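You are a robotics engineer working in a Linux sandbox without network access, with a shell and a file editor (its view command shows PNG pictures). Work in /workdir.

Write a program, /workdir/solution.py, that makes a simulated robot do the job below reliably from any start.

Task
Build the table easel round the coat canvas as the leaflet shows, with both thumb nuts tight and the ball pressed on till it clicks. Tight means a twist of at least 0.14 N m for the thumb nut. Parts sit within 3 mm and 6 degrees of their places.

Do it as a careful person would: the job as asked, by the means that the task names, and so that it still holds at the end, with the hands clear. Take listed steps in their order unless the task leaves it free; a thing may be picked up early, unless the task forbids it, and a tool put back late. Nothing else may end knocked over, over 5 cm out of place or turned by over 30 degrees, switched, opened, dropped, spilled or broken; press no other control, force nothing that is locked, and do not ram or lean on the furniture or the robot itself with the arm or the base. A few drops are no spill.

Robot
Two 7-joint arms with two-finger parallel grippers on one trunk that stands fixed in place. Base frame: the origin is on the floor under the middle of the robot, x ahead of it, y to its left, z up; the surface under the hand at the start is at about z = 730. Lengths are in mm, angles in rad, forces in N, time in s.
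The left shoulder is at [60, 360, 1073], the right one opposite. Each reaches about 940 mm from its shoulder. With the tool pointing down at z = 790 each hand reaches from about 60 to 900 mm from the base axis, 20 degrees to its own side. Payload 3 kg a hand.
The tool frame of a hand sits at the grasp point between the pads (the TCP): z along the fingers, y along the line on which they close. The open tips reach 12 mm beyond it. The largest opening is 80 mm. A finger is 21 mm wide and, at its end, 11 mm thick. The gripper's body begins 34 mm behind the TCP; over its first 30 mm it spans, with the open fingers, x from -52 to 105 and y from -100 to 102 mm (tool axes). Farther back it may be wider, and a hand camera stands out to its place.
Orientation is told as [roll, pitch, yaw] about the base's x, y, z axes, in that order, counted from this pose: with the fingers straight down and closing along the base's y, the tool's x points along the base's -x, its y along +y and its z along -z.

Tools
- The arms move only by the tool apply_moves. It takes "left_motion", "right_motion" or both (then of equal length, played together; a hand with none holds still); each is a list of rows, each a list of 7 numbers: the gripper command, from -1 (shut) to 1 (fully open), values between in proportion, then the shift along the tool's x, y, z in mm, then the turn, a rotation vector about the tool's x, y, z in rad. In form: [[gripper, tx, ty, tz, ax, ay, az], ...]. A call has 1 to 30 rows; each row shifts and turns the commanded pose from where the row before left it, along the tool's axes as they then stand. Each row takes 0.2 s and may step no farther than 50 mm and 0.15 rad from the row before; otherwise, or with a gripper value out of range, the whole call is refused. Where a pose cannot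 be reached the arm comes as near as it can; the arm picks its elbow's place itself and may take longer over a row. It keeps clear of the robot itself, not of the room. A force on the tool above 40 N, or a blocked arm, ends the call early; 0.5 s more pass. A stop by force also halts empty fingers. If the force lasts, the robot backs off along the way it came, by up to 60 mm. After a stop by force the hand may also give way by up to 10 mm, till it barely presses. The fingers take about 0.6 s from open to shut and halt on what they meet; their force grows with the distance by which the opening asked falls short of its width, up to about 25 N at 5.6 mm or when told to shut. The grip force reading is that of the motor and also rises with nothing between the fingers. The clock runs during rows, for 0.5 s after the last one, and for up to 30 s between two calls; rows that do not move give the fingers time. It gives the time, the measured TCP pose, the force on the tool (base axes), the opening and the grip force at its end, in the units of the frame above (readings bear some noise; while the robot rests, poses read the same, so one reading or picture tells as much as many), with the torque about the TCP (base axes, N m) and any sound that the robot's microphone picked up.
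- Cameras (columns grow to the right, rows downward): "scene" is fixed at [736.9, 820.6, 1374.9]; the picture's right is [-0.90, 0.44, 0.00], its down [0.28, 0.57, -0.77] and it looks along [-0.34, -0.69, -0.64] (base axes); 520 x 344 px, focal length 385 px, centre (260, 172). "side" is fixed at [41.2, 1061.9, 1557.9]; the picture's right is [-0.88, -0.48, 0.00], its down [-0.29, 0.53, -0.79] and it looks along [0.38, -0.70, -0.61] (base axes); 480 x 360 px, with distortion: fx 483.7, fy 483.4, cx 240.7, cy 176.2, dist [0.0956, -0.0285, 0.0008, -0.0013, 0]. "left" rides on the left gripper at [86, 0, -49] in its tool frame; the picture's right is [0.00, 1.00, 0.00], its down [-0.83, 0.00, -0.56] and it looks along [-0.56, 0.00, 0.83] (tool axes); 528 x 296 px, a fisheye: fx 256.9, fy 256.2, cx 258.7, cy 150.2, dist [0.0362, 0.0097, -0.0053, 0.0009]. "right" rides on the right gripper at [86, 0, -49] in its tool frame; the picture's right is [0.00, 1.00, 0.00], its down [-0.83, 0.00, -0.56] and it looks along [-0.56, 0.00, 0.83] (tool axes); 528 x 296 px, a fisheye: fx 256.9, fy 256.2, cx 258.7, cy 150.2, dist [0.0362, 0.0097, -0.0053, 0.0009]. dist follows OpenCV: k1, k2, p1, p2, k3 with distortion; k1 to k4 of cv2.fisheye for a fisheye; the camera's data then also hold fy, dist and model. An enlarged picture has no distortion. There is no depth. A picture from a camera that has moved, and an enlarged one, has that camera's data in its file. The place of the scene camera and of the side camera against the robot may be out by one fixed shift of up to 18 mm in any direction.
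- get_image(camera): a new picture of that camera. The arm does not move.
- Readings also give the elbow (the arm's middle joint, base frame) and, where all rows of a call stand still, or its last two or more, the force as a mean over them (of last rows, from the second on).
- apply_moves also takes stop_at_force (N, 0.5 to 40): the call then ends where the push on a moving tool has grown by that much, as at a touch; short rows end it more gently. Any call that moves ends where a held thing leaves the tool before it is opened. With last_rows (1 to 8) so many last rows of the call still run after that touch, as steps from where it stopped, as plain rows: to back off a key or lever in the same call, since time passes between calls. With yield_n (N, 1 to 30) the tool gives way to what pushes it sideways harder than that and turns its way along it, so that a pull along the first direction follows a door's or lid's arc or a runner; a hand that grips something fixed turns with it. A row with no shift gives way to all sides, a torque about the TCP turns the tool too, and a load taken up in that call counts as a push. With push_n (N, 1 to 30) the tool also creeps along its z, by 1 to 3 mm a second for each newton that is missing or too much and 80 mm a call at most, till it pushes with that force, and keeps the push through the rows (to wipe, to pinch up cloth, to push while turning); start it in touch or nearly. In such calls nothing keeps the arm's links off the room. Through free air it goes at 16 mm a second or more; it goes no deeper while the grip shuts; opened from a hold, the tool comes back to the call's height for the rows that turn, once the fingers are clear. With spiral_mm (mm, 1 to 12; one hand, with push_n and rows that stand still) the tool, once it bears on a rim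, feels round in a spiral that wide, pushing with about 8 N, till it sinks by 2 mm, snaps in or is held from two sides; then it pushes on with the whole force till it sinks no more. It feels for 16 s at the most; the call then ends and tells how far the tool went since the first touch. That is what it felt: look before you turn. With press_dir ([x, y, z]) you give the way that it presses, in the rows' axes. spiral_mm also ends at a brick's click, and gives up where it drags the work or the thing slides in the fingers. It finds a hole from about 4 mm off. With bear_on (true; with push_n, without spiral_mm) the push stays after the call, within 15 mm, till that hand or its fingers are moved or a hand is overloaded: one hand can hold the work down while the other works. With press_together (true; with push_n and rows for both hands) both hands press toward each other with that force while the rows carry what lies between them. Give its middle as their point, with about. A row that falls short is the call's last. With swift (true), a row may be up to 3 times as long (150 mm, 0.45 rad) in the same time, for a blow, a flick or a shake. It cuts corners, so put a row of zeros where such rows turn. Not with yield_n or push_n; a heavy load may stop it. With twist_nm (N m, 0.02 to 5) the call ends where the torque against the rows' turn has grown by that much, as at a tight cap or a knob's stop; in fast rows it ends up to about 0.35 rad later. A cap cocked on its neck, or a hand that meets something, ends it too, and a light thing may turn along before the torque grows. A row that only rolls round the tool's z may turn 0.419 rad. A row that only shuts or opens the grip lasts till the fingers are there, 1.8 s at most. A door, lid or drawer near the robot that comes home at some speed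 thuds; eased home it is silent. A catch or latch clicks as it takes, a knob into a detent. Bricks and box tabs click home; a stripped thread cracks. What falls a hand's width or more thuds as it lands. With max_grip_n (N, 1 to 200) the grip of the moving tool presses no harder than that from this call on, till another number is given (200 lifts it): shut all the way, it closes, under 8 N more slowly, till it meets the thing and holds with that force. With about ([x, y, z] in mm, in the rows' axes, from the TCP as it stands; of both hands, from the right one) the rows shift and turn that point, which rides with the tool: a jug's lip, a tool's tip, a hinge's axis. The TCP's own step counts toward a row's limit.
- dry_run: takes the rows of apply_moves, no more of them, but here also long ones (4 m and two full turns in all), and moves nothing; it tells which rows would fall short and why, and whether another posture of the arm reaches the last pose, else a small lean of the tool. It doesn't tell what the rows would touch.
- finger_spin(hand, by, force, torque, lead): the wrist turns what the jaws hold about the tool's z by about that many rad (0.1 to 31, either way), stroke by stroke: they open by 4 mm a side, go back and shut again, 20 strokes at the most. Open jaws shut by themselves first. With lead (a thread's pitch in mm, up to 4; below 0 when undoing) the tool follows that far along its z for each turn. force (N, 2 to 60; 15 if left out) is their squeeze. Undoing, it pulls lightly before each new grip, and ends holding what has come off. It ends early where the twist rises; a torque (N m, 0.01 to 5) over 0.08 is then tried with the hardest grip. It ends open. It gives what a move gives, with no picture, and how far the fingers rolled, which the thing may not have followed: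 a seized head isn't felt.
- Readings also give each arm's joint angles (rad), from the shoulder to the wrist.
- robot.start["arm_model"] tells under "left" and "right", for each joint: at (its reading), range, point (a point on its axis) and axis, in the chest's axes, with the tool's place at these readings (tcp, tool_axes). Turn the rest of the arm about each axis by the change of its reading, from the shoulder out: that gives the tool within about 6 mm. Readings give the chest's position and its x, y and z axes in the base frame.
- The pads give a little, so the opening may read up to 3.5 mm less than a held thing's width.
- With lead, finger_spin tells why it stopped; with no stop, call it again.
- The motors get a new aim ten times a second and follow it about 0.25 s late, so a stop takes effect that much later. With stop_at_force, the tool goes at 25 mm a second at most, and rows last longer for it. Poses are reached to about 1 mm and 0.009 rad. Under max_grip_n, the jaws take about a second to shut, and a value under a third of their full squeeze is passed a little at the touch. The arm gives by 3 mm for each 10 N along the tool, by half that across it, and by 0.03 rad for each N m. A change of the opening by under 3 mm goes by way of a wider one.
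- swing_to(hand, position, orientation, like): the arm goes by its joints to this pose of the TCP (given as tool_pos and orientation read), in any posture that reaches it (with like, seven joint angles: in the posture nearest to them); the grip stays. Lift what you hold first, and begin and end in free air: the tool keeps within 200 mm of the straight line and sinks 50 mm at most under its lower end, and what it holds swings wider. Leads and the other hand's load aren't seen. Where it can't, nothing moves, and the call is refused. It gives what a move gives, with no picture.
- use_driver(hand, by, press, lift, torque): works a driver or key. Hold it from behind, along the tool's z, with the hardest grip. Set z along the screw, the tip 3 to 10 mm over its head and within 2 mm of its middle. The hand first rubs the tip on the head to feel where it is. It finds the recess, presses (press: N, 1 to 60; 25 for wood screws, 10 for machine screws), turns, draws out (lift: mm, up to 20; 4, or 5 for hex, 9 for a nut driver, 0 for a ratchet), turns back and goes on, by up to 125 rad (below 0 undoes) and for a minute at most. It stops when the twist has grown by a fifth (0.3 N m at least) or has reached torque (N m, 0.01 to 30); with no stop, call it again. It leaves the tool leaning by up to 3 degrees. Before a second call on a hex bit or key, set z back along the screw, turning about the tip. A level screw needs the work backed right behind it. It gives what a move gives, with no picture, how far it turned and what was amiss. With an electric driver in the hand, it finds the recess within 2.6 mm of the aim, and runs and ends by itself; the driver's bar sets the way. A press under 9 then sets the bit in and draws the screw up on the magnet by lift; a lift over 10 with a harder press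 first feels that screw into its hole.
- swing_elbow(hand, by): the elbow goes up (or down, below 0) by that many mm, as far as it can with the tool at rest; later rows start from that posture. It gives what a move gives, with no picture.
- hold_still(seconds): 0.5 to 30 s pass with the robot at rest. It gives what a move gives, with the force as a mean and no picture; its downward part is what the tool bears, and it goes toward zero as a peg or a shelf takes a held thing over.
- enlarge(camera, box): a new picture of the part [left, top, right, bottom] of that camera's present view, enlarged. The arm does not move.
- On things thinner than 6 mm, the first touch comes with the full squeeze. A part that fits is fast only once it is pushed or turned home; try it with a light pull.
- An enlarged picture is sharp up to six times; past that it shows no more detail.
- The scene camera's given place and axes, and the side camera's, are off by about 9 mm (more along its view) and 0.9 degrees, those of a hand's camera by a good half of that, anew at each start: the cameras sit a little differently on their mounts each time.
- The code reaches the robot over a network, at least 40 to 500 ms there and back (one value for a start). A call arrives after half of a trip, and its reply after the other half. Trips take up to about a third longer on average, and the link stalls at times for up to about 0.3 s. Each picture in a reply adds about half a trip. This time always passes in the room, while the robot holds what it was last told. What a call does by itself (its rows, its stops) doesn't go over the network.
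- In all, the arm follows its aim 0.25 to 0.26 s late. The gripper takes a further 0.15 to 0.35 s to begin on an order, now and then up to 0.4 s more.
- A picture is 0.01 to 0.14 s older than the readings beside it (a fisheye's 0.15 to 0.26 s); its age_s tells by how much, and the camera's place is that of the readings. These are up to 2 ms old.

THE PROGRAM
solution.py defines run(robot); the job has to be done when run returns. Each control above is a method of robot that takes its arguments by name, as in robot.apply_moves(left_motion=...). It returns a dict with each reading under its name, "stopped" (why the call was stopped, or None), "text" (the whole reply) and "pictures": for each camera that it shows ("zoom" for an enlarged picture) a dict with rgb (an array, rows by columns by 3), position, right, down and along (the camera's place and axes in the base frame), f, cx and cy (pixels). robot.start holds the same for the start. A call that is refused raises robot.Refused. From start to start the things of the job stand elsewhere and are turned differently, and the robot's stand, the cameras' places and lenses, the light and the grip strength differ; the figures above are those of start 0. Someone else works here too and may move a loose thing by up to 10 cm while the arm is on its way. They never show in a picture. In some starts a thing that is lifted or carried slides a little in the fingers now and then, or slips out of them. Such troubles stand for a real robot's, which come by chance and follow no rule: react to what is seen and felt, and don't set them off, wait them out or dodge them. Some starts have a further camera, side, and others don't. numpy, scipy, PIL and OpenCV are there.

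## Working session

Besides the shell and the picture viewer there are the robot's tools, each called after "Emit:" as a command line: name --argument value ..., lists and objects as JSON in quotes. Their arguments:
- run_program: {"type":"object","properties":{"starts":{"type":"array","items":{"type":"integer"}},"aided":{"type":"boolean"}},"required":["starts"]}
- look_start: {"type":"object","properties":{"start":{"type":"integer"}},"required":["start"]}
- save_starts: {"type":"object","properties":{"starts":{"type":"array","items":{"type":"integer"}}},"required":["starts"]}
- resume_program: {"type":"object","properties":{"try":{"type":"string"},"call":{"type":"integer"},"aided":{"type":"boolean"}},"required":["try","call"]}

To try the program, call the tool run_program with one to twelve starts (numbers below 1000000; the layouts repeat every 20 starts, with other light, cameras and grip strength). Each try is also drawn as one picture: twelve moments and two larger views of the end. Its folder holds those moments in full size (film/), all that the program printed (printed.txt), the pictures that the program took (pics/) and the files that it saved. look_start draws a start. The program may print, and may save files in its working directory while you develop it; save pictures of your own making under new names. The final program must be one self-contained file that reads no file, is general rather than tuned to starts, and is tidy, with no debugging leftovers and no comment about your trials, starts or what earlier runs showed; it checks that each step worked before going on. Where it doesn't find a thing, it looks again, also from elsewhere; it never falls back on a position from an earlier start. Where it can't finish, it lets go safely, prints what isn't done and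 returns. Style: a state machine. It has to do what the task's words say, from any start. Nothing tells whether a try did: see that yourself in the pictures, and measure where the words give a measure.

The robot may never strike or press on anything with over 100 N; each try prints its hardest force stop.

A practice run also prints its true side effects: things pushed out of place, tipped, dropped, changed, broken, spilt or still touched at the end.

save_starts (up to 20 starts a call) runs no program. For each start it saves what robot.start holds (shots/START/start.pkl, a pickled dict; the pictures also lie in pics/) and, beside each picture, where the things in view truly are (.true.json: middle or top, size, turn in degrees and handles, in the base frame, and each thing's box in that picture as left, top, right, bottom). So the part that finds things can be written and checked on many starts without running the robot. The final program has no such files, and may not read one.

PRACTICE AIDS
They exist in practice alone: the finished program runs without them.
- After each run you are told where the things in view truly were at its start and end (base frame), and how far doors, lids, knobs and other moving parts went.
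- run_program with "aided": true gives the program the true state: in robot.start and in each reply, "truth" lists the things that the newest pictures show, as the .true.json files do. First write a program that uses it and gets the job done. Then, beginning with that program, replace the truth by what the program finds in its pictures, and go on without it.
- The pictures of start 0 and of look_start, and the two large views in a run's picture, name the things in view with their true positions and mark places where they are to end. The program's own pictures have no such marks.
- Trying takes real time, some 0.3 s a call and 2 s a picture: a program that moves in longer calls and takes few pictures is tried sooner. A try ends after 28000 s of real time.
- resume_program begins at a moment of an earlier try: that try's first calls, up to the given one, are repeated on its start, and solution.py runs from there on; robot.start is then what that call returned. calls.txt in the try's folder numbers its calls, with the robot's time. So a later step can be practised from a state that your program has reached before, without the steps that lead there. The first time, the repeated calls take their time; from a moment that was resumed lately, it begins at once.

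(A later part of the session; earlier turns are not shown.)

```bash
cd /workdir && cat src/k_builder.py
```

```text
# ---------------------------------------------------------------------------
# The state machine
# ---------------------------------------------------------------------------

State = enum.Enum('State', 'SURVEY NEXT_STEP FIND PICK CARRY HAND_OVER PUT_DOWN ALIGN INSERT CONFIRM '
                           'SCREW VERIFY PUSH RECOVER DONE GIVE_UP')
PATIENCE = 9               # how often one step may come back to the same state


class Builder:
    """Builds the easel step by step. Each state is a method that gives the next state."""

    def __init__(self, robot):
        self.rig, self.world = Rig(robot), World()
        self.scout = Scout(self.rig, self.world)
        self.state = State.SURVEY
        self.built = {}                    # step name: its part
        self.visits = Counter()            # of each state, in the present step
        self.index = self.part = self.views = self.option = self.arm = self.failed = None

    def run(self):
        while self.state not in (State.DONE, State.GIVE_UP):
            checkpoint(self)  # dev
            self.visits[self.state] += 1
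            try:
                self.state = getattr(self, self.state.name.lower())()
            except Trouble as trouble:
                print(f'{self.state.name}: {trouble}')
                note('TROUBLE', trouble)  # dev
                self.failed = self.failed if self.state is State.RECOVER else self.state
                self.state = State.RECOVER
            if self.visits[self.state] >= PATIENCE:
                self.state = State.GIVE_UP

    # ----- where the present step's part belongs -----

    @property
    def step(self):
        return STEPS[self.index]

    def place(self, offset=(0, 0, 0)):
        """The part's pose at an offset from its place, going by how the parts that carry it really stand."""
        step = self.step
        poses = [self.built[name].pose @ inv(PLACES[name]) @ step.place @ frame(offset) for name in step.on]
        if len(poses) == 1:
            return poses[0]
        right, left = (apply(pose, y * Y) for pose, y in zip(poses, SIDE_Y.values()))
        return tool_frame((right + left) / 2, poses[0][:3, 2] + poses[1][:3, 2], left - right)

    def berth(self):
        return easel_berth(self.world, self.rig, self.part, self.step, self.place())

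    def shortfall(self):
        """How far the part still is from its place, along its way in."""
        return apply(inv(self.place()), self.part.pose[:3, 3]) @ unit(self.step.way[0])

    # ----- states -----

    def survey(self):
        self.scout.survey()
        self.built['box'] = self.scout.box
        return State.NEXT_STEP

    def next_step(self):
        self.visits.clear()
        self.index = next((i for i, step in enumerate(STEPS) if step.name not in self.built), None)
        return State.DONE if self.index is None else State.FIND

    def find(self):
        """Look at the part, and choose a grip from which it can go on to its place."""
        self.part, self.views = self.scout.find(self.step.kind, self.place()[:3, 3])
        route = plan_route(self.world, self.rig, self.part, plan_takes(self.world, self.rig, self.part), self.berth())
        if not route:
            raise Trouble(f'the {self.step.name} cannot be gripped where it lies')
        self.option = route.option.before
        note('part', p6(self.part.pose), 'plan', route.by, self.option.arm.side, self.option.cost, route.option.cost, 'grip', p6(self.option.grip.pose), 'z', self.option.tool[:3, 2], self.option.opening)  # dev
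        return State.PICK

    def pick(self):
        take, part = self.option, self.part
        arm = self.arm = self.scout.take_turn(take.arm)
        arm.set_opening(take.opening)
        travel(self.world, arm, take.tool @ frame(-STROKE * Z))
        view, others = arm.picture(part.centre, 2 * part.shape.radius + 30), self.scout.known(part)
        pose = fit(part.shape, part.pose, [*self.views, view], (2, 1.5, 1, 0.7), (2, 2, 1, 0.003, 0.003, 0.03), others)
        share, count = agreement(part.shape, pose, [view], others, 1.0)
        note('last look', p6(inv(part.pose) @ pose), share, count)  # dev
        snap('pick', [*self.views, view], [(part.shape, pose)], others)  # dev
        if count > 15 and share < 0.45:
            raise Trouble(f'the {self.step.name} is no longer where it was')
        grasp(arm, part, pose @ inv(part.pose) @ take.tool, take.grip)
        arm.move(shifted(arm.aim, 15 * Z), shifted(arm.aim, 60 * Z))
        return State.CARRY

    def carry(self):
        """Take the part to where it waits at the easel, or else see to a change of the grip."""
        arm, berth = self.arm, self.berth()
        route = plan_route(self.world, self.rig, self.part, [Option(0, arm, Grip(arm.grasp, arm.width, 0))], berth)
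        if not route:
            raise Trouble(f'the {self.step.name} cannot go on as it is held')
        self.option = route.option
        note('route', route.by, route.option.cost, 'z', route.option.tool[:3, 2], 'x', route.option.tool[:3, 0], route.option.opening, route.option.stop)  # dev
        if route.by != 'direct':
            return State.HAND_OVER if route.by == 'hand_over' else State.PUT_DOWN
        arm.grasp = inv(berth.way[0]) @ self.option.tool
        travel(self.world, arm, berth.way[-1] @ arm.grasp)
        return State.ALIGN

    def hand_over(self):
        giver, taker, part, passing = self.arm, self.option.arm, self.part, self.option
        self.scout.take_turn(giver)
        if not any(try_travel(self.world, giver, pose) for pose in meetings(self.world, giver, passing)):
            raise Trouble('the hands find no place to meet')
        taker.set_opening(passing.opening)
        planned = giver.grasp
        self.measure_grasp(self.watch(outline_points(part), [part], []))
        if (np.array(gap(inv(planned), inv(giver.grasp))) > (2.5, 0.08)).any():
            return State.CARRY
        moved = (giver.pose @ inv(giver.grasp) - giver.pose @ inv(planned))[:3, 3]
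        tool = giver.pose @ passing.tool
        tool = tool @ frame((moved @ tool[:3, 1]) * Y)
        travel(self.world, taker, tool @ frame(-STROKE * Z))
        hold = inv(giver.pose @ inv(planned)) @ giver.pose @ passing.tool
        grasp(taker, part, tool, passing.grip._replace(pose=hold))
        self.arm = taker
        release(self.world, giver, giver.width + PASSING_SPARE)
        park(self.world, giver)
        return State.CARRY

    def put_down(self):
        arm, put = self.arm, self.option
        self.scout.take_turn(arm)
        travel(self.world, arm, shifted(put.tool, 60 * Z))
        if not (arm.feel(shifted(put.tool, 8 * Z), 3) or arm.feel(shifted(put.tool, -8 * Z), 3, pace=1.2)):
            raise Trouble('the table was not felt')
        note('put', p6(inv(put.tool) @ arm.pose))  # dev
        release(self.world, arm, put.opening)
        return State.FIND

    def watch(self, points, but, ahead):
        """Pictures of some points: one from the working hand, and two from the free one, clear of the poses ahead."""
        watcher, middle = self.rig.other(self.arm), points.mean(0)
        size = 2 * np.linalg.norm(points - middle, axis=1).max() + 60
        taken = []

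        def dislike(directions):
            return 0.5 * np.abs(directions[:, 2] - 0.5) + sum(
                5 * np.maximum(np.abs(directions @ unit(view.eye - middle)) - 0.55, 0) for view in taken)

        for _ in range(2):
            if go_and_see(self.world, watcher, points, max(170, size), dislike, but, ahead, (54, 41, 29, 17)):
                taken.append(watcher.picture(middle, size))
        return [self.arm.picture(middle, size), *taken]

    def play(self):
        """The certainty of the held part's pose: it can slide between the pads and turn about their line."""
        tilt = 0.05 if self.part.kind in ROUND else 0.003
        return certainty((4, 0.2, 4, tilt, 0.1, tilt), self.part, self.arm.pose)

    def measure_grasp(self, views):
        arm, part = self.arm, self.part
        slides = [np.eye(4), *[frame(d * axis) for d in (-6, 6) for axis in (X, Z)], turn(0.13 * Y), turn(-0.13 * Y)]
        starts = [arm.pose @ slide @ inv(arm.grasp) for slide in slides]
        pose, share = best_fit(part.shape, starts, views, self.scout.known(part), self.play())
        note('in hand', p6(inv(arm.pose) @ pose @ arm.grasp), share)  # dev
        snap('held', views, [(part.shape, pose)], self.scout.known(part))  # dev
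        part.pose, arm.grasp = pose, inv(pose) @ arm.pose

    def track_box(self, views):
        """The box can slide: renew its pose, and that of all that is built on it."""
        box = self.built['box']
        others = self.scout.known(box)
        starts = [shifted(box.pose, offset) for offset in (0 * X, 6 * X, -6 * X, 6 * Y, -6 * Y)]
        pose, share = best_fit(box.shape, starts, views, others, (4, 4, 0.7, 0.001, 0.001, 0.03))
        count = agreement(box.shape, pose, views, others)[1]
        note('box', p6(pose), share, count)  # dev
        if count > 80 and share > 0.45:
            change = pose @ inv(box.pose)
            for part in self.built.values():
                part.pose = change @ part.pose

    def measure_together(self, views, weights):
        """Renew the poses of the part and of those that carry it from the same pictures."""
        things = {self.part: weights}
        for name in self.step.on:
            support = self.built[name]
            before = support.pose  # dev
            if name == 'box':
                things[support] = certainty((2, 2, 2, 0.001, 0.001, 0.01))
            else:
                nominal = self.built['box'].pose @ PLACES[name]
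                things[support] = certainty((1.5, 1.5, 1.5, 0.02, 0.02, 0.02), support, support.pose)
                support.pose, share = best_fit(support.shape, [support.pose, nominal], views, self.scout.known(support), things[support])
                note('support', name, p6(inv(before) @ support.pose), share)  # dev
        compare(things, views, [thing for thing in self.world.things if thing.kind not in ('mat', 'room')])
        note('supports', [p6(inv(self.built['box'].pose @ PLACES[name]) @ self.built[name].pose) for name in self.step.on])  # dev
        snap(self.state.name, views, [(t.shape, t.pose) for t in things], self.scout.known())  # dev

    def glance(self):
        """A picture of the part from each hand as it stands, after a wider one of the box."""
        views = [arm.picture(self.part.centre, 2 * self.part.shape.radius + 60) for arm in self.rig.arms]
        self.track_box([*views, self.rig.other(self.arm).picture(self.built['box'].centre, 280)])
        return views

    def align(self):
        """Measure how the part lies in the fingers and against its place."""
        arm, part, step = self.arm, self.part, self.step
        ahead = [self.place(offset) @ arm.grasp for offset in offsets_in(step)[::2]]
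        ahead += [ahead[0] @ frame(-STROKE * Z)]
        ahead += [ahead[0] @ turn(angle * DEG * Z) for angle in range(30, 360, 30) if step.kind == 'nut']
        entry = apply(self.place(step.way[-1]), part.shape.vertices[::1 + len(part.shape.vertices) // 40])
        views = self.watch(np.vstack([outline_points(part), entry]), [part, *map(self.built.get, step.on)], ahead)
        planned = arm.grasp
        self.measure_grasp(views)
        self.track_box([*views, self.rig.other(arm).picture(self.built['box'].centre, 280)])
        self.measure_together(views, self.play())
        arm.grasp = inv(part.pose) @ arm.pose
        note('joint', p6(inv(planned) @ arm.grasp))  # dev
        if (np.array(gap(planned, arm.grasp)) > (4, 0.08)).any():
            return State.CARRY
        return State.INSERT

    def astray(self):
        """How far the part's leading end is to the side of its way in."""
        tip, axis = TIPS.get(self.part.kind, np.zeros(3)), unit(self.step.way[0])
        place = self.place(self.shortfall() * axis)
        return np.linalg.norm(np.cross(apply(inv(place) @ self.part.pose, tip) - tip, axis))

    def feed(self, short, force, pace, cant=0.0):
        """Advance the part till it is that short of its place; tells whether it got there.

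        Where it catches on a rim, it is drawn back a little and tried again just beside.
        """
        arm, axis = self.arm, unit(self.step.way[0])
        across = swing(Z, axis)
        caught, tries, aside = np.inf, 0, np.zeros(3)

        def tool(distance):
            return self.place(distance * axis + aside) @ turn(cant * X) @ arm.grasp

        while arm.feel(tool(short), force, pace):
            depth = self.shortfall()
            note('  caught', depth, tries, p6(inv(self.place(depth * axis)) @ self.part.pose), self.place()[:3, :3].T @ arm.force)  # dev
            if depth < max(short, 0) + 1.8:
                break
            caught, tries = (depth, 0) if depth < caught - 3 else (caught, tries + 1)
            if tries > 9:
                return False
            aside = 0.33 * np.sqrt(tries) * across @ (np.cos(2.4 * tries), np.sin(2.4 * tries), 0)
            arm.move(tool(depth + 2.8), pace=2)
        note('  fed', p6(inv(self.place()) @ self.part.pose), self.place()[:3, :3].T @ arm.force)  # dev
        return True

    def insert(self):
        """Bring the part to the mouth of its hole, find the way in with a light touch, and push it home."""
        arm, step = self.arm, self.step
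        axis, entry = unit(step.way[0]), np.linalg.norm(step.way[0])
        last = LET_GO.get(step.kind, (0,))[self.option.stop] or -4.0
        cant = LEDGE_CANT * np.sign(arm.grasp[1, 3]) * (step.kind == 'ledge')
        margin = 3.5 + POST_Y * abs(cant)
        self.rig.heard = ''
        for offset in step.way[:0:-1] if self.shortfall() > entry + 8 else ():
            if arm.feel(self.place(offset) @ arm.grasp, 4, pace=2.5):
                raise Trouble(f'the {step.name} met something on its way in')
        arm.feel(self.place((entry + margin) * axis) @ turn(cant * X) @ arm.grasp, 4, pace=2.5)
        if step.kind == 'nut':
            return State.SCREW
        if self.feed(entry - margin, 2.5, 0.5, cant):
            arm.feel(self.place((entry - margin) * axis) @ arm.grasp, 10, pace=1.2)
            for short, pace in ((max(last, 4), 3 if entry > 25 else 1.2), (last, 0.7)):
                if self.shortfall() > short + 2.5 and not self.feed(short, PUSH_FORCE.get(step.kind, 8), pace):
                    break
        note('heard', [line for line in self.rig.heard.split('\n') if not line.startswith(('left', 'right', 'chest', 'clock', 'stopped in'))])  # dev
        return State.CONFIRM

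    def screw(self):
        arm = self.arm
        note('touch', arm.feel(self.place(-2 * Z) @ arm.grasp, 2.5, 0.5), p6(inv(self.place()) @ self.part.pose))  # dev
        self.confirm_pictures()  # dev
        arm.held = None
        for _ in range(5):
            reply = self.rig.call('finger_spin', hand=arm.side, by=31.0, force=15.0, torque=NUT_TWIST, lead=NUT_LEAD)
            note('spin', p6(inv(self.place()) @ arm.pose @ inv(arm.grasp)), arm.opening, [line for line in reply['text'].split('\n') if not line.startswith(('left', 'right', 'chest', 'clock'))])  # dev
            self.confirm_pictures()  # dev
            if 'twist' in reply['text']:
                break
        arm.aim, arm.grip = arm.pose, 0.0
        release(self.world, arm, 40)
        return State.VERIFY

    def confirm_pictures(self):  # dev
        snap('nut', self.glance(), [(self.part.shape, self.part.pose)])  # dev

    def confirm(self):
        """Let go only when the pictures show that the part has gone in."""
        arm, step = self.arm, self.step
        views = self.glance()
        self.measure_grasp(views)
        self.measure_together(views, self.play())
        arm.grasp = inv(self.part.pose) @ arm.pose
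        note('confirm', p6(inv(self.place()) @ self.part.pose))  # dev
        if self.shortfall() > max(LET_GO.get(step.kind, (0,))) + 2.5 or self.astray() > 3:
            if self.visits[State.CONFIRM] % 3:
                return State.INSERT
            raise Trouble(f'the {step.name} did not go in')
        release(self.world, arm, self.option.opening)
        return State.VERIFY

    def verify(self):
        """See that the part is there, and how far in."""
        views = self.glance()
        part, place, axis = self.part, self.place(), unit(self.step.way[0])
        weights = certainty((*(0.7 + 3 * np.abs(axis)), 0.02, 0.02, 0.02), part, place)
        starts = [place @ frame(short * axis) for short in np.arange(0, max(self.shortfall(), 0) + 6, 5)]
        part.pose, share = best_fit(part.shape, starts, views, self.scout.known(part), weights)
        self.measure_together(views, weights)
        note('verify', p6(inv(self.place()) @ part.pose), share)  # dev
        if share < 0.5:
            raise Trouble(f'the {self.step.name} is not in its place')
        if self.shortfall() > (1.8 if self.visits[State.PUSH] < 2 else 3):
            return State.PUSH
        part.built_in, self.built[self.step.name] = True, part
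        return State.NEXT_STEP

    def push(self):
        """Press the part home with the fingertips."""
        part, axis = self.part, unit(self.step.way[0])
        start = self.shortfall() + 12
        way = [self.place(short * axis) for short in np.linspace(0, start, int(start / 18) + 2)]
        options = Berth(self.world, self.rig, part, way, (0,)).extend(fresh_options(self.rig.arms, pokes(part.kind)))
        if not options:
            raise Trouble(f'the fingers cannot get at the {self.step.name}')
        arm = self.arm = options[0].arm
        hold = inv(way[0]) @ options[0].tool
        note('push', arm.side, options[0].cost, p6(hold), options[0].tool[:3, 2])  # dev
        self.scout.take_turn(arm)
        arm.set_opening(0)
        travel(self.world, arm, way[-1] @ hold @ frame(-30 * Z))
        arm.move(way[-1] @ hold)
        stopped = arm.feel(frame((self.place(-3 * axis) @ hold)[:3, 3], arm.aim[:3, :3]), PUSH_FORCE.get(part.kind, 8), pace=1.0)
        note('pushed', stopped, p6(inv(way[0]) @ arm.pose @ inv(hold)))  # dev
        arm.move(way[-1] @ hold)
        back_out(self.world, arm)
        arm.set_opening(60)
        return State.VERIFY

    def recover(self):
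        """Get the hands clear, and take the step up again from where it stands."""
        world, part = self.world, self.part
        for arm in self.rig.arms:
            if not arm.held:
                get_clear(world, arm)
        if self.failed is State.SURVEY:
            world.things, world.mat = [], None
            return State.SURVEY
        holder = next((arm for arm in self.rig.arms if arm.held), None)
        at_easel = self.failed in (State.INSERT, State.CONFIRM, State.SCREW, State.PUSH)
        if holder:
            self.arm = holder
            if at_easel:
                offsets = offsets_in(self.step)
                near = np.argmin([gap(self.place(offset), part.pose)[0] for offset in offsets])
                holder.move(*[self.place(offset) @ holder.grasp for offset in offsets[near + 1:] or offsets[-1:]], pace=3)
            elif world.lift(part.shape, part.pose) < 30:
                holder.move(shifted(holder.aim, 50 * Z))
            return State.CARRY
        if at_easel:
            return State.VERIFY
        if part in world.loose() and world.lift(part.shape, part.pose) > 14:
            self.scout.look_for(part)
        return State.FIND


def run(robot):
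    cv2.setNumThreads(1)
    Builder(robot).run()
```

```bash
cd /workdir && cat src/h_grips.py; cat build.py; ls dev
```

```text
# ---------------------------------------------------------------------------
# Choosing how to hold a part
# ---------------------------------------------------------------------------

Grip = namedtuple('Grip', 'pose width cost')           # pose: the tool's, in the part's axes

# The line on which the fingers may close, the part's width there, and points between the pads.
GRIP_SITES = {
    'upright': [(axis, 14, [(0, 0, z) for z in (85, 110, 50)]) for axis in (X, Y)],
    'mast': [(axis, width, [(0, 0, z) for z in (52, 72, 25)]) for axis, width in ((X, 10), (Y, 18))],
    'ledge': [(X, 51, [(-12.5, y, 9) for y in (12.5, -12.5, 45, -45)]),
              (Z, 16.7, [(-22, y, 8.3) for y in (25, -25)]), (Z, 12, [(2, y, 6) for y in (25, -25)])],
    'rail': [(X, 26, [(0, y, 9) for y in (0, 35, -35)]), (Z, 18, [(0, y, 9) for y in (25, -25)])],
    'clamp': [(Y, 44, [(-13, 0, 8)]), (X, 48, [(-13, 0, 8)]), (Z, 16, [(-19, y, 8) for y in (10, -10)])],
    'canvas': [(X, 16, [(0, y, 138) for y in (25, -25, 34, -34)])],
    'drawer': [(Y, 56, [(x, 0, 12) for x in (40, 60, 95)]), (Z, 22, [(40, y, 11) for y in (26, -26)])],
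    'peg': [(Y, 12.7, [(0, 0, z) for z in (31, 25)]), (Z, 39, [(0, 0, 19.5)])],
    'nut': [(Y, 23.4, [(0, 0, 9)]), (Z, 14, [(0, 0, 7)])],
    'ball': [(Y, 23.8, [(0, 0, 11.8)])],
    'pot': [(Y, 34.4, [(0, 0, 20)])],
    'brush': [(X, 10, [(0, -7, 0)])]}
# Where the fingertips may push a part home.
PUSH_SITES = {'upright': [(0, 0, 166)], 'peg': [(0, 0, 39)], 'ledge': [(2, 0, 12)], 'mast': [(0, 0, 98)],
              'rail': [(0, y, 18) for y in (20, -20)], 'clamp': [(-8, y, 16) for y in (20, -20)],
              'ball': [(0, 0, 23.7)], 'drawer': [(-14, 0, 11)], 'pot': [(0, y, 30) for y in (16, -16)]}
STROKE = 60.0              # how far the open hand comes straight up to a part


def symmetries(kind):
    """The turns that leave a part looking and fitting the same."""
    count = 36 if kind == 'brush' else 24 if kind in ROUND else 2 if kind in ('upright', 'mast', 'rail') else 1
    return np.array([turn(2 * np.pi * i / count * ROUND.get(kind, Z)) for i in range(count)])


def stands_clear(kind, pose, opening, outs):
    """Whether the hand at a pose misses a part that is shifted by each of outs, in tool axes."""
    cloud = SHAPES[kind].cloud
    cloud = apply(inv(pose), cloud[::1 + len(cloud) // 1200])
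    return all(box_distance(cloud + out, *hand_boxes(round(opening))).min() > 1.5 for out in outs)


@functools.lru_cache(maxsize=None)
def grips(kind):
    """All ways to hold a part in which the hand touches it with the pads alone."""
    found = []
    for closing, width, points in GRIP_SITES[kind]:
        straight = X if closing is Z else -Z
        flips = (1,) if len(symmetries(kind)) > 1 and closing is not Z else (1, -1)
        tilts = range(-30, 31, 10) if kind in ROUND and closing is Z else range(-180, 180, 10)
        for point, depth, tilt, flip in itertools.product(points, (11, 7.5, 5, 3), tilts, flips):
            approach = rot(tilt * DEG * closing) @ straight
            square = approach if kind == 'ball' else rot(round(tilt / 90) * np.pi / 2 * closing) @ straight
            slant = np.linalg.norm(np.cross(approach, square))
            corner = FINGER_TIP * (approach @ square) + FINGER_HALF * slant
            pose = tool_frame(point + (depth - corner) * square, approach, flip * closing)
            if stands_clear(kind, pose, width + 6, (0 * Z, 20 * Z)):
                lever = np.linalg.norm(point - SHAPES[kind].centre)
                found.append(Grip(pose, width, 0.012 * lever + 0.004 * (11 - depth) ** 3 + 0.3 * slant))
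    return found


@functools.lru_cache(maxsize=None)
def pokes(kind):
    """Poses in which the shut fingers' tips, or an edge of them, bear on a part to push it home."""
    found, inward = [], X if kind == 'drawer' else -Z
    spins = (0,) if kind in ROUND else range(0, 360, 30)
    tilts = (0,) if kind == 'ball' else range(-70, 71, 10)
    for point, spin, tilt in itertools.product(PUSH_SITES.get(kind, ()), spins, tilts):
        closing = rot(spin * DEG * inward) @ Y
        pose = tool_frame(point, rot(tilt * DEG * closing) @ inward, closing)
        local = inward @ pose[:3, :3]
        pose = pose @ frame((-FINGER_HALF * np.sign(local[0].round(3)), 0, -FINGER_TIP))
        if stands_clear(kind, pose, 0, (2.5 * local, 12 * local)):
            found.append(Grip(pose, 0.0, 0.5 * abs(local[0])))
    return found


# One arm's use of a grip at a place: the cost so far, the tool's pose there, how wide the fingers
# open, at which pose of the way they let go, and the use that this one follows.
Option = namedtuple('Option', 'cost arm grip tool opening stop before', defaults=[None] * 4)


def fresh_options(arms, choices):
    return [Option(grip.cost, arm, grip) for arm in arms for grip in choices]


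def cheapest_first(options):
    return sorted(options, key=lambda option: option.cost)


class Berth:
    """A place where a part is taken or left.

    way lists the part's poses from that place outward, and it may be let go at any of the first
    `stops` of them. spares are the gaps that the open fingers may leave round it, the widest first.
    """

    def __init__(self, world, rig, part, way, spares, stops=1, suits=lambda grip: True):
        self.space = Space(world, rig.arms[0], but=[part], alone=True, around=(way[0][:3, 3], 330 + part.shape.radius))
        self.way, self.spares, self.stops, self.suits = np.array(way), spares, stops, suits
        self.turns = symmetries(part.kind)
        self.rated = {}

    def room(self, poses, opening):
        """The least clearance of the hand along some poses, told up to 8 mm."""
        free = min(8, self.space.height(poses[0], opening) + 3)
        for pose in poses:
            if free > 1.2:
                free = min(free, self.space.hand(pose, opening, 8))
        return free

    def rate(self, hold, width):
        """The cost of cramped room for a hold, how wide to open the fingers, and where."""
        key = hold.tobytes(), width
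        if key not in self.rated:
            best, carried, closed = (np.inf, None, None), self.way @ hold, 8
            for stop in reversed(range(self.stops)):
                closed = min(closed, self.room(carried[stop:None if stop == self.stops - 1 else stop + 1], width))
                stroke = [carried[stop] @ frame(-out * Z) for out in (0, 14, 34, STROKE)]
                for spare in self.spares if closed > 1.2 else ():
                    free = min(closed, self.room(stroke, width + spare))
                    cost = ((8 - free) / 5) ** 2 + 0.05 * (self.spares[0] - spare) + 0.3 * stop
                    if free > 1.2 and cost < best[0]:
                        best = cost, min(width + spare, 80), stop
                    if free == closed:
                        break
            self.rated[key] = best
        return self.rated[key]

    def usable(self, grip):
        """The grip under those turns of the part that keep the hand above the table."""
        holds = self.turns @ grip.pose
        tools = self.way[self.stops - 1] @ holds
        return holds[(tools[:, 2, 2] < 0.3) & (self.space.height(tools, grip.width + self.spares[-1]) > 1.2)]

    def extend(self, options, most=None):
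        """The options, or the cheapest of them, carried on to this place as far as they can be."""
        usable = ((option, self.usable(option.grip)) for option in cheapest_first(options) if self.suits(option.grip))
        usable = list(itertools.islice(((option, holds) for option, holds in usable if len(holds)), most))
        found = []
        for arm in dict.fromkeys(option.arm for option, _ in usable):
            own = [(option, holds) for option, holds in usable if option.arm is arm]
            stack = np.concatenate([holds for _, holds in own])
            near, strains = arm.chain.solve(self.way[0] @ stack)
            far, more = arm.chain.solve(self.way[-1] @ stack, near)
            strains, end = np.maximum(strains, more), 0
            for option, holds in own:
                best, limit, end = None, option.cost + 6, end + len(holds)
                for i in end - len(holds) + np.argsort(strains[end - len(holds):end]):
                    if option.cost + strains[i] > limit - 0.1:
                        break
                    cost, opening, stop = self.rate(stack[i], option.grip.width)
                    cost += option.cost + strains[i]
                    if cost < limit and min(self.space.links(q, arm) for q in (near[i], far[i])) > 10:
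                        best = Option(cost, arm, option.grip, self.way[0] @ stack[i], opening, stop, option)
                        limit = cost
                found += [best] if best else []
        return cheapest_first(found)


def table_berth(world, rig, part, pose):
    return Berth(world, rig, part, [shifted(pose, lift * Z) for lift in (0, 15, 35, 60)], (16, 11, 7))


def plan_takes(world, rig, part):
    """The ways to pick a part up, the cheapest first. A thin bar may be taken askew: it rolls as the fingers shut."""
    options, found = fresh_options(rig.arms, grips(part.kind)), []
    for skew in (0, 11, 22) if part.kind in ('mast', 'upright') else (0,):
        for sign in {np.sign(skew), -np.sign(skew)} if not found or found[0].cost > 2 else ():
            berth = table_berth(world, rig, part, part.pose @ turn(sign * skew * DEG * Z))
            found = cheapest_first(found + [take._replace(cost=take.cost + 0.1 * skew) for take in berth.extend(options)])
    return found


# ---------------------------------------------------------------------------
# Changing the grip: from hand to hand, or by way of the table
# ---------------------------------------------------------------------------

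PASSING_SPARE = 12.0
# The ways in which a part stays lying when it is put down.
STEADY_RESTS = {**{kind: ups[:1] for kind, ups in RESTS.items()}, 'canvas': [], 'upright': [Y, X], 'mast': [X, Y],
                'rail': [Z, X], 'peg': [X], 'nut': [Z, -Z]}


def hands_apart(poses, opening, other_opening):
    """The gap between a hand and another at each of some poses in its axes."""
    (middles, halves), (others, other_halves) = hand_boxes(round(opening)), hand_boxes(round(other_opening))
    theirs = poses[:, :3, :3].transpose(0, 2, 1)
    crossed = unit(np.cross(np.eye(3)[:, None], theirs[:, None]).reshape(-1, 9, 3))
    axes = np.concatenate([np.broadcast_to(np.eye(3), theirs.shape), theirs, crossed], 1).transpose(0, 2, 1)
    centres = (others @ theirs + poses[:, None, :3, 3]) @ axes
    extents = (halves @ np.abs(axes))[:, :, None] + (other_halves @ np.abs(theirs @ axes))[:, None]
    return (np.abs((middles @ axes)[:, :, None] - centres[:, None]) - extents).max(3).min((1, 2))


def plan_hand_over(kind, holds, leaves):
    """Ways for the other hand to take over a held part, the cheapest first; tool is its pose in the giver's axes."""
    pairs = [(hold, leave) for hold in holds[:60] for leave in [x for x in leaves if x.arm is not hold.arm][:80]]
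    if not pairs:
        return []
    turns = symmetries(kind)
    poses = np.concatenate([inv(hold.grip.pose) @ turns @ leave.grip.pose for hold, leave in pairs])
    costs = np.repeat([hold.cost + leave.cost for hold, leave in pairs], len(turns)) + 0.6 * (1 + poses[:, 2, 2])
    widths = np.repeat([(hold.grip.width, leave.grip.width) for hold, leave in pairs], len(turns), 0)
    order, found = np.array([i for i in np.argsort(costs) if poses[i, 2, 2] < 0.2][:20000]), []
    for chunk in np.split(order, range(400, len(order), 400)):
        if not len(chunk) or (len(found) > 8 and costs[chunk[0]] > cheapest_first(found)[0].cost):
            break
        for giving, taking in np.unique(widths[chunk], axis=0):
            these = chunk[(widths[chunk] == (giving, taking)).all(1)]
            free = np.minimum(hands_apart(poses[these], giving, taking) + 1.5, 8)
            these, free = these[free > 2.7], free[free > 2.7]
            for back in (frame(-out * Z) for out in (0, 15, 40) if len(these)):
                free = np.minimum(free, hands_apart(poses[these] @ back, giving, taking + PASSING_SPARE))
                free = np.minimum(free, hands_apart(inv(back) @ poses[these], giving + PASSING_SPARE, taking))
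            for i, room in zip(these[free > 2.5], free[free > 2.5]):
                hold, leave = pairs[i // len(turns)]
                found.append(Option(costs[i] + ((8 - room) / 5) ** 2, leave.arm, leave.grip, poses[i],
                                    leave.grip.width + PASSING_SPARE, 0, hold))
    return cheapest_first(found)


def meetings(world, giver, passing):
    """Poses for the giving hand, low over the table, that leave both arms at ease; the best first."""
    taker, wrists = giver.rig.other(giver), unit(Z - passing.tool[:3, 2])
    spots = np.array(list(itertools.product((400, 470, 540, 610), range(-240, 241, 120), (930, 1020, 1130))), float)
    spots = spots[world.on_table(spots - 30 * X)]
    space = Space(world, giver, alone=True)
    room = space.tree.query(spots, distance_upper_bound=170)[0]
    spots = spots[np.argsort(np.abs(spots - (470, 0, 930)) @ (1, 0.6, 1) + 8 * (170 - np.minimum(room, 170)))[:8]]
    turns = [rot(yaw * Z) @ rot(roll * DEG * Y) @ swing(wrists, -giver.outward)
             for yaw in (0, -0.5, 0.5) for roll in range(0, 360, 15)]
    poses = np.array([frame(spot, R) for spot in spots for R in turns])
    (mine, strains), (theirs, more) = giver.chain.solve(poses), taker.chain.solve(poses @ passing.tool)
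    costs = strains + more + 0.003 * (poses[:, 2, 3] - 930)
    for i in np.argsort(costs)[:60]:
        hands = [(poses[i], giver, mine[i]), (poses[i] @ passing.tool, taker, theirs[i])]
        if costs[i] < 6 and all(min(space.links(q, arm), space.height(pose, 80), space.hand(pose, 80),
                                    space.hand(pose @ frame(-STROKE * Z), 80)) > 25 for pose, arm, q in hands):
            yield poses[i]


def free_spots(world, rig, part):
    """Up to three places on the table with room round them, well within the arms' reach."""
    inset = 70 + part.shape.radius
    xs, ys = (np.arange(low + inset, high - inset, 20) for low, high in TABLE.T)
    spots = apply(world.mat.pose, list(itertools.product(xs, ys, [0])))
    spots[:, 2] = world.floor(spots)
    cloud = Space(world, rig.arms[0], but=[part], alone=True).cloud
    low, tall = (cKDTree(points[:, :2]).query(spots[:, :2])[0]
                 for points in (cloud, cloud[cloud[:, 2] > world.mat.pose[2, 3] + 30]))
    reach = np.min([np.linalg.norm((spots - arm.chain.points[1])[:, :2], axis=1) for arm in rig.arms], 0)
    merit = (np.minimum(low - part.shape.radius, 45) + 0.35 * np.minimum(tall, 190) + (spots[:, 2] - TABLE_HEIGHT)
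             - 0.25 * np.maximum(np.abs(reach - 520) - 70, 0) - 0.04 * np.abs(spots[:, 1]))
    merit[low < part.shape.radius + 4] = -np.inf
    for _ in range(3):
        if np.isfinite(merit.max()):
            yield spots[merit.argmax()]
            merit[np.linalg.norm(spots - spots[merit.argmax()], axis=1) < 130] = -np.inf


def resting(kind, up, yaw, spot):
    """The pose of a part that lies on a spot with one of its directions up."""
    shape = SHAPES[kind]
    pose = frame(R=rot(yaw * Z) @ swing(up, Z)) @ frame(-shape.centre)
    return shifted(pose, spot - apply(pose, shape.vertices)[:, 2].min() * Z)


def plan_stopover(world, rig, part, holds, leaves):
    """Ways to put a held part down where it can be taken anew, the cheapest first."""
    found = []
    for spot in free_spots(world, rig, part):
        for up in STEADY_RESTS[part.kind]:
            upright = part.kind in ROUND and abs(up @ ROUND[part.kind]) > 0.99
            for yaw in np.linspace(0, 2 * np.pi, 1 if upright else 8, endpoint=False):
                berth = table_berth(world, rig, part, resting(part.kind, up, yaw, spot))
                for put in berth.extend(holds, 8)[:1]:
                    onward = min([option.cost for option in berth.extend(leaves, 10)], default=7)
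                    found.append(put._replace(cost=put.cost + onward))
    return cheapest_first(found)


Route = namedtuple('Route', 'by option')               # by: 'direct', 'hand_over' or 'stopover'


def plan_route(world, rig, part, holds, berth):
    """The best way to go on toward a berth from any of some holds on a part, or None."""
    direct = berth.extend(holds)
    routes = [(option.cost, Route('direct', option)) for option in direct[:1]]
    if holds and (not direct or direct[0].cost > holds[0].cost + 4.5):
        leaves = berth.extend(fresh_options(rig.arms, grips(part.kind)))
        routes += [(option.cost + 2.5, Route('stopover', option))
                   for option in plan_stopover(world, rig, part, holds, leaves)[:1]]
        routes += [(option.cost + 3.5, Route('hand_over', option))
                   for option in plan_hand_over(part.kind, holds, leaves)[:8]
                   if next(meetings(world, option.before.arm, option), None) is not None][:1]
    return min(routes, key=lambda entry: entry[0], default=(0, None))[1]
"""build.py -> final solution.py ; build.py dev [key=value ...] -> with harness (stop=regex, resume=ckfile, state=, script=)"""
import glob,sys,json,re,os
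text='\n\n'.join(open(f).read() for f in sorted(glob.glob('/workdir/src/*.py')))
if sys.argv[1:]:
    text+='\n\n'+open('/workdir/dev/harness.py').read(); cfg={'resume':{}}
    for a in sys.argv[2:]:
        k,v=a.split('=',1)
        if k=='resume':
            run,pat=v.split(':'); f=sorted(glob.glob(f'/workdir/runs/{run}*/ck/*{pat}*'))
            f=f[0]; cfg['resume'][re.search(r'start(\d+)',f).group(1)]=f; print('try',f.split('/')[3],'call',int(os.path.basename(f).split('_')[0]),os.path.basename(f))
        else: cfg[k]='/workdir/'+v if k=='script' else v
    json.dump(cfg,open('/workdir/dev/cfg.json','w'))
else: text=''.join(l for l in text.splitlines(True) if not l.rstrip().endswith('# dev'))
compile(text,'solution.py','exec')
open('/workdir/solution.py','w').write(text)
print(len(text.splitlines()),'lines')
__pycache__
cal008.pkl
cfg.json
collect.py
ed.py
ex.py
harness.py
l16.pkl
lg.sh
lib.py
meas.py
meas2.py
mont.py
r16.pkl
showlog.py
t1.py
t_cal.py
t_close.py
t_dims.py
t_hole.py
t_plan.py
t_search.py
x_fine.py
x_meet.py
x_probe.py
x_swing.py
x_touch.py
x_track.py
x_yield.py
```

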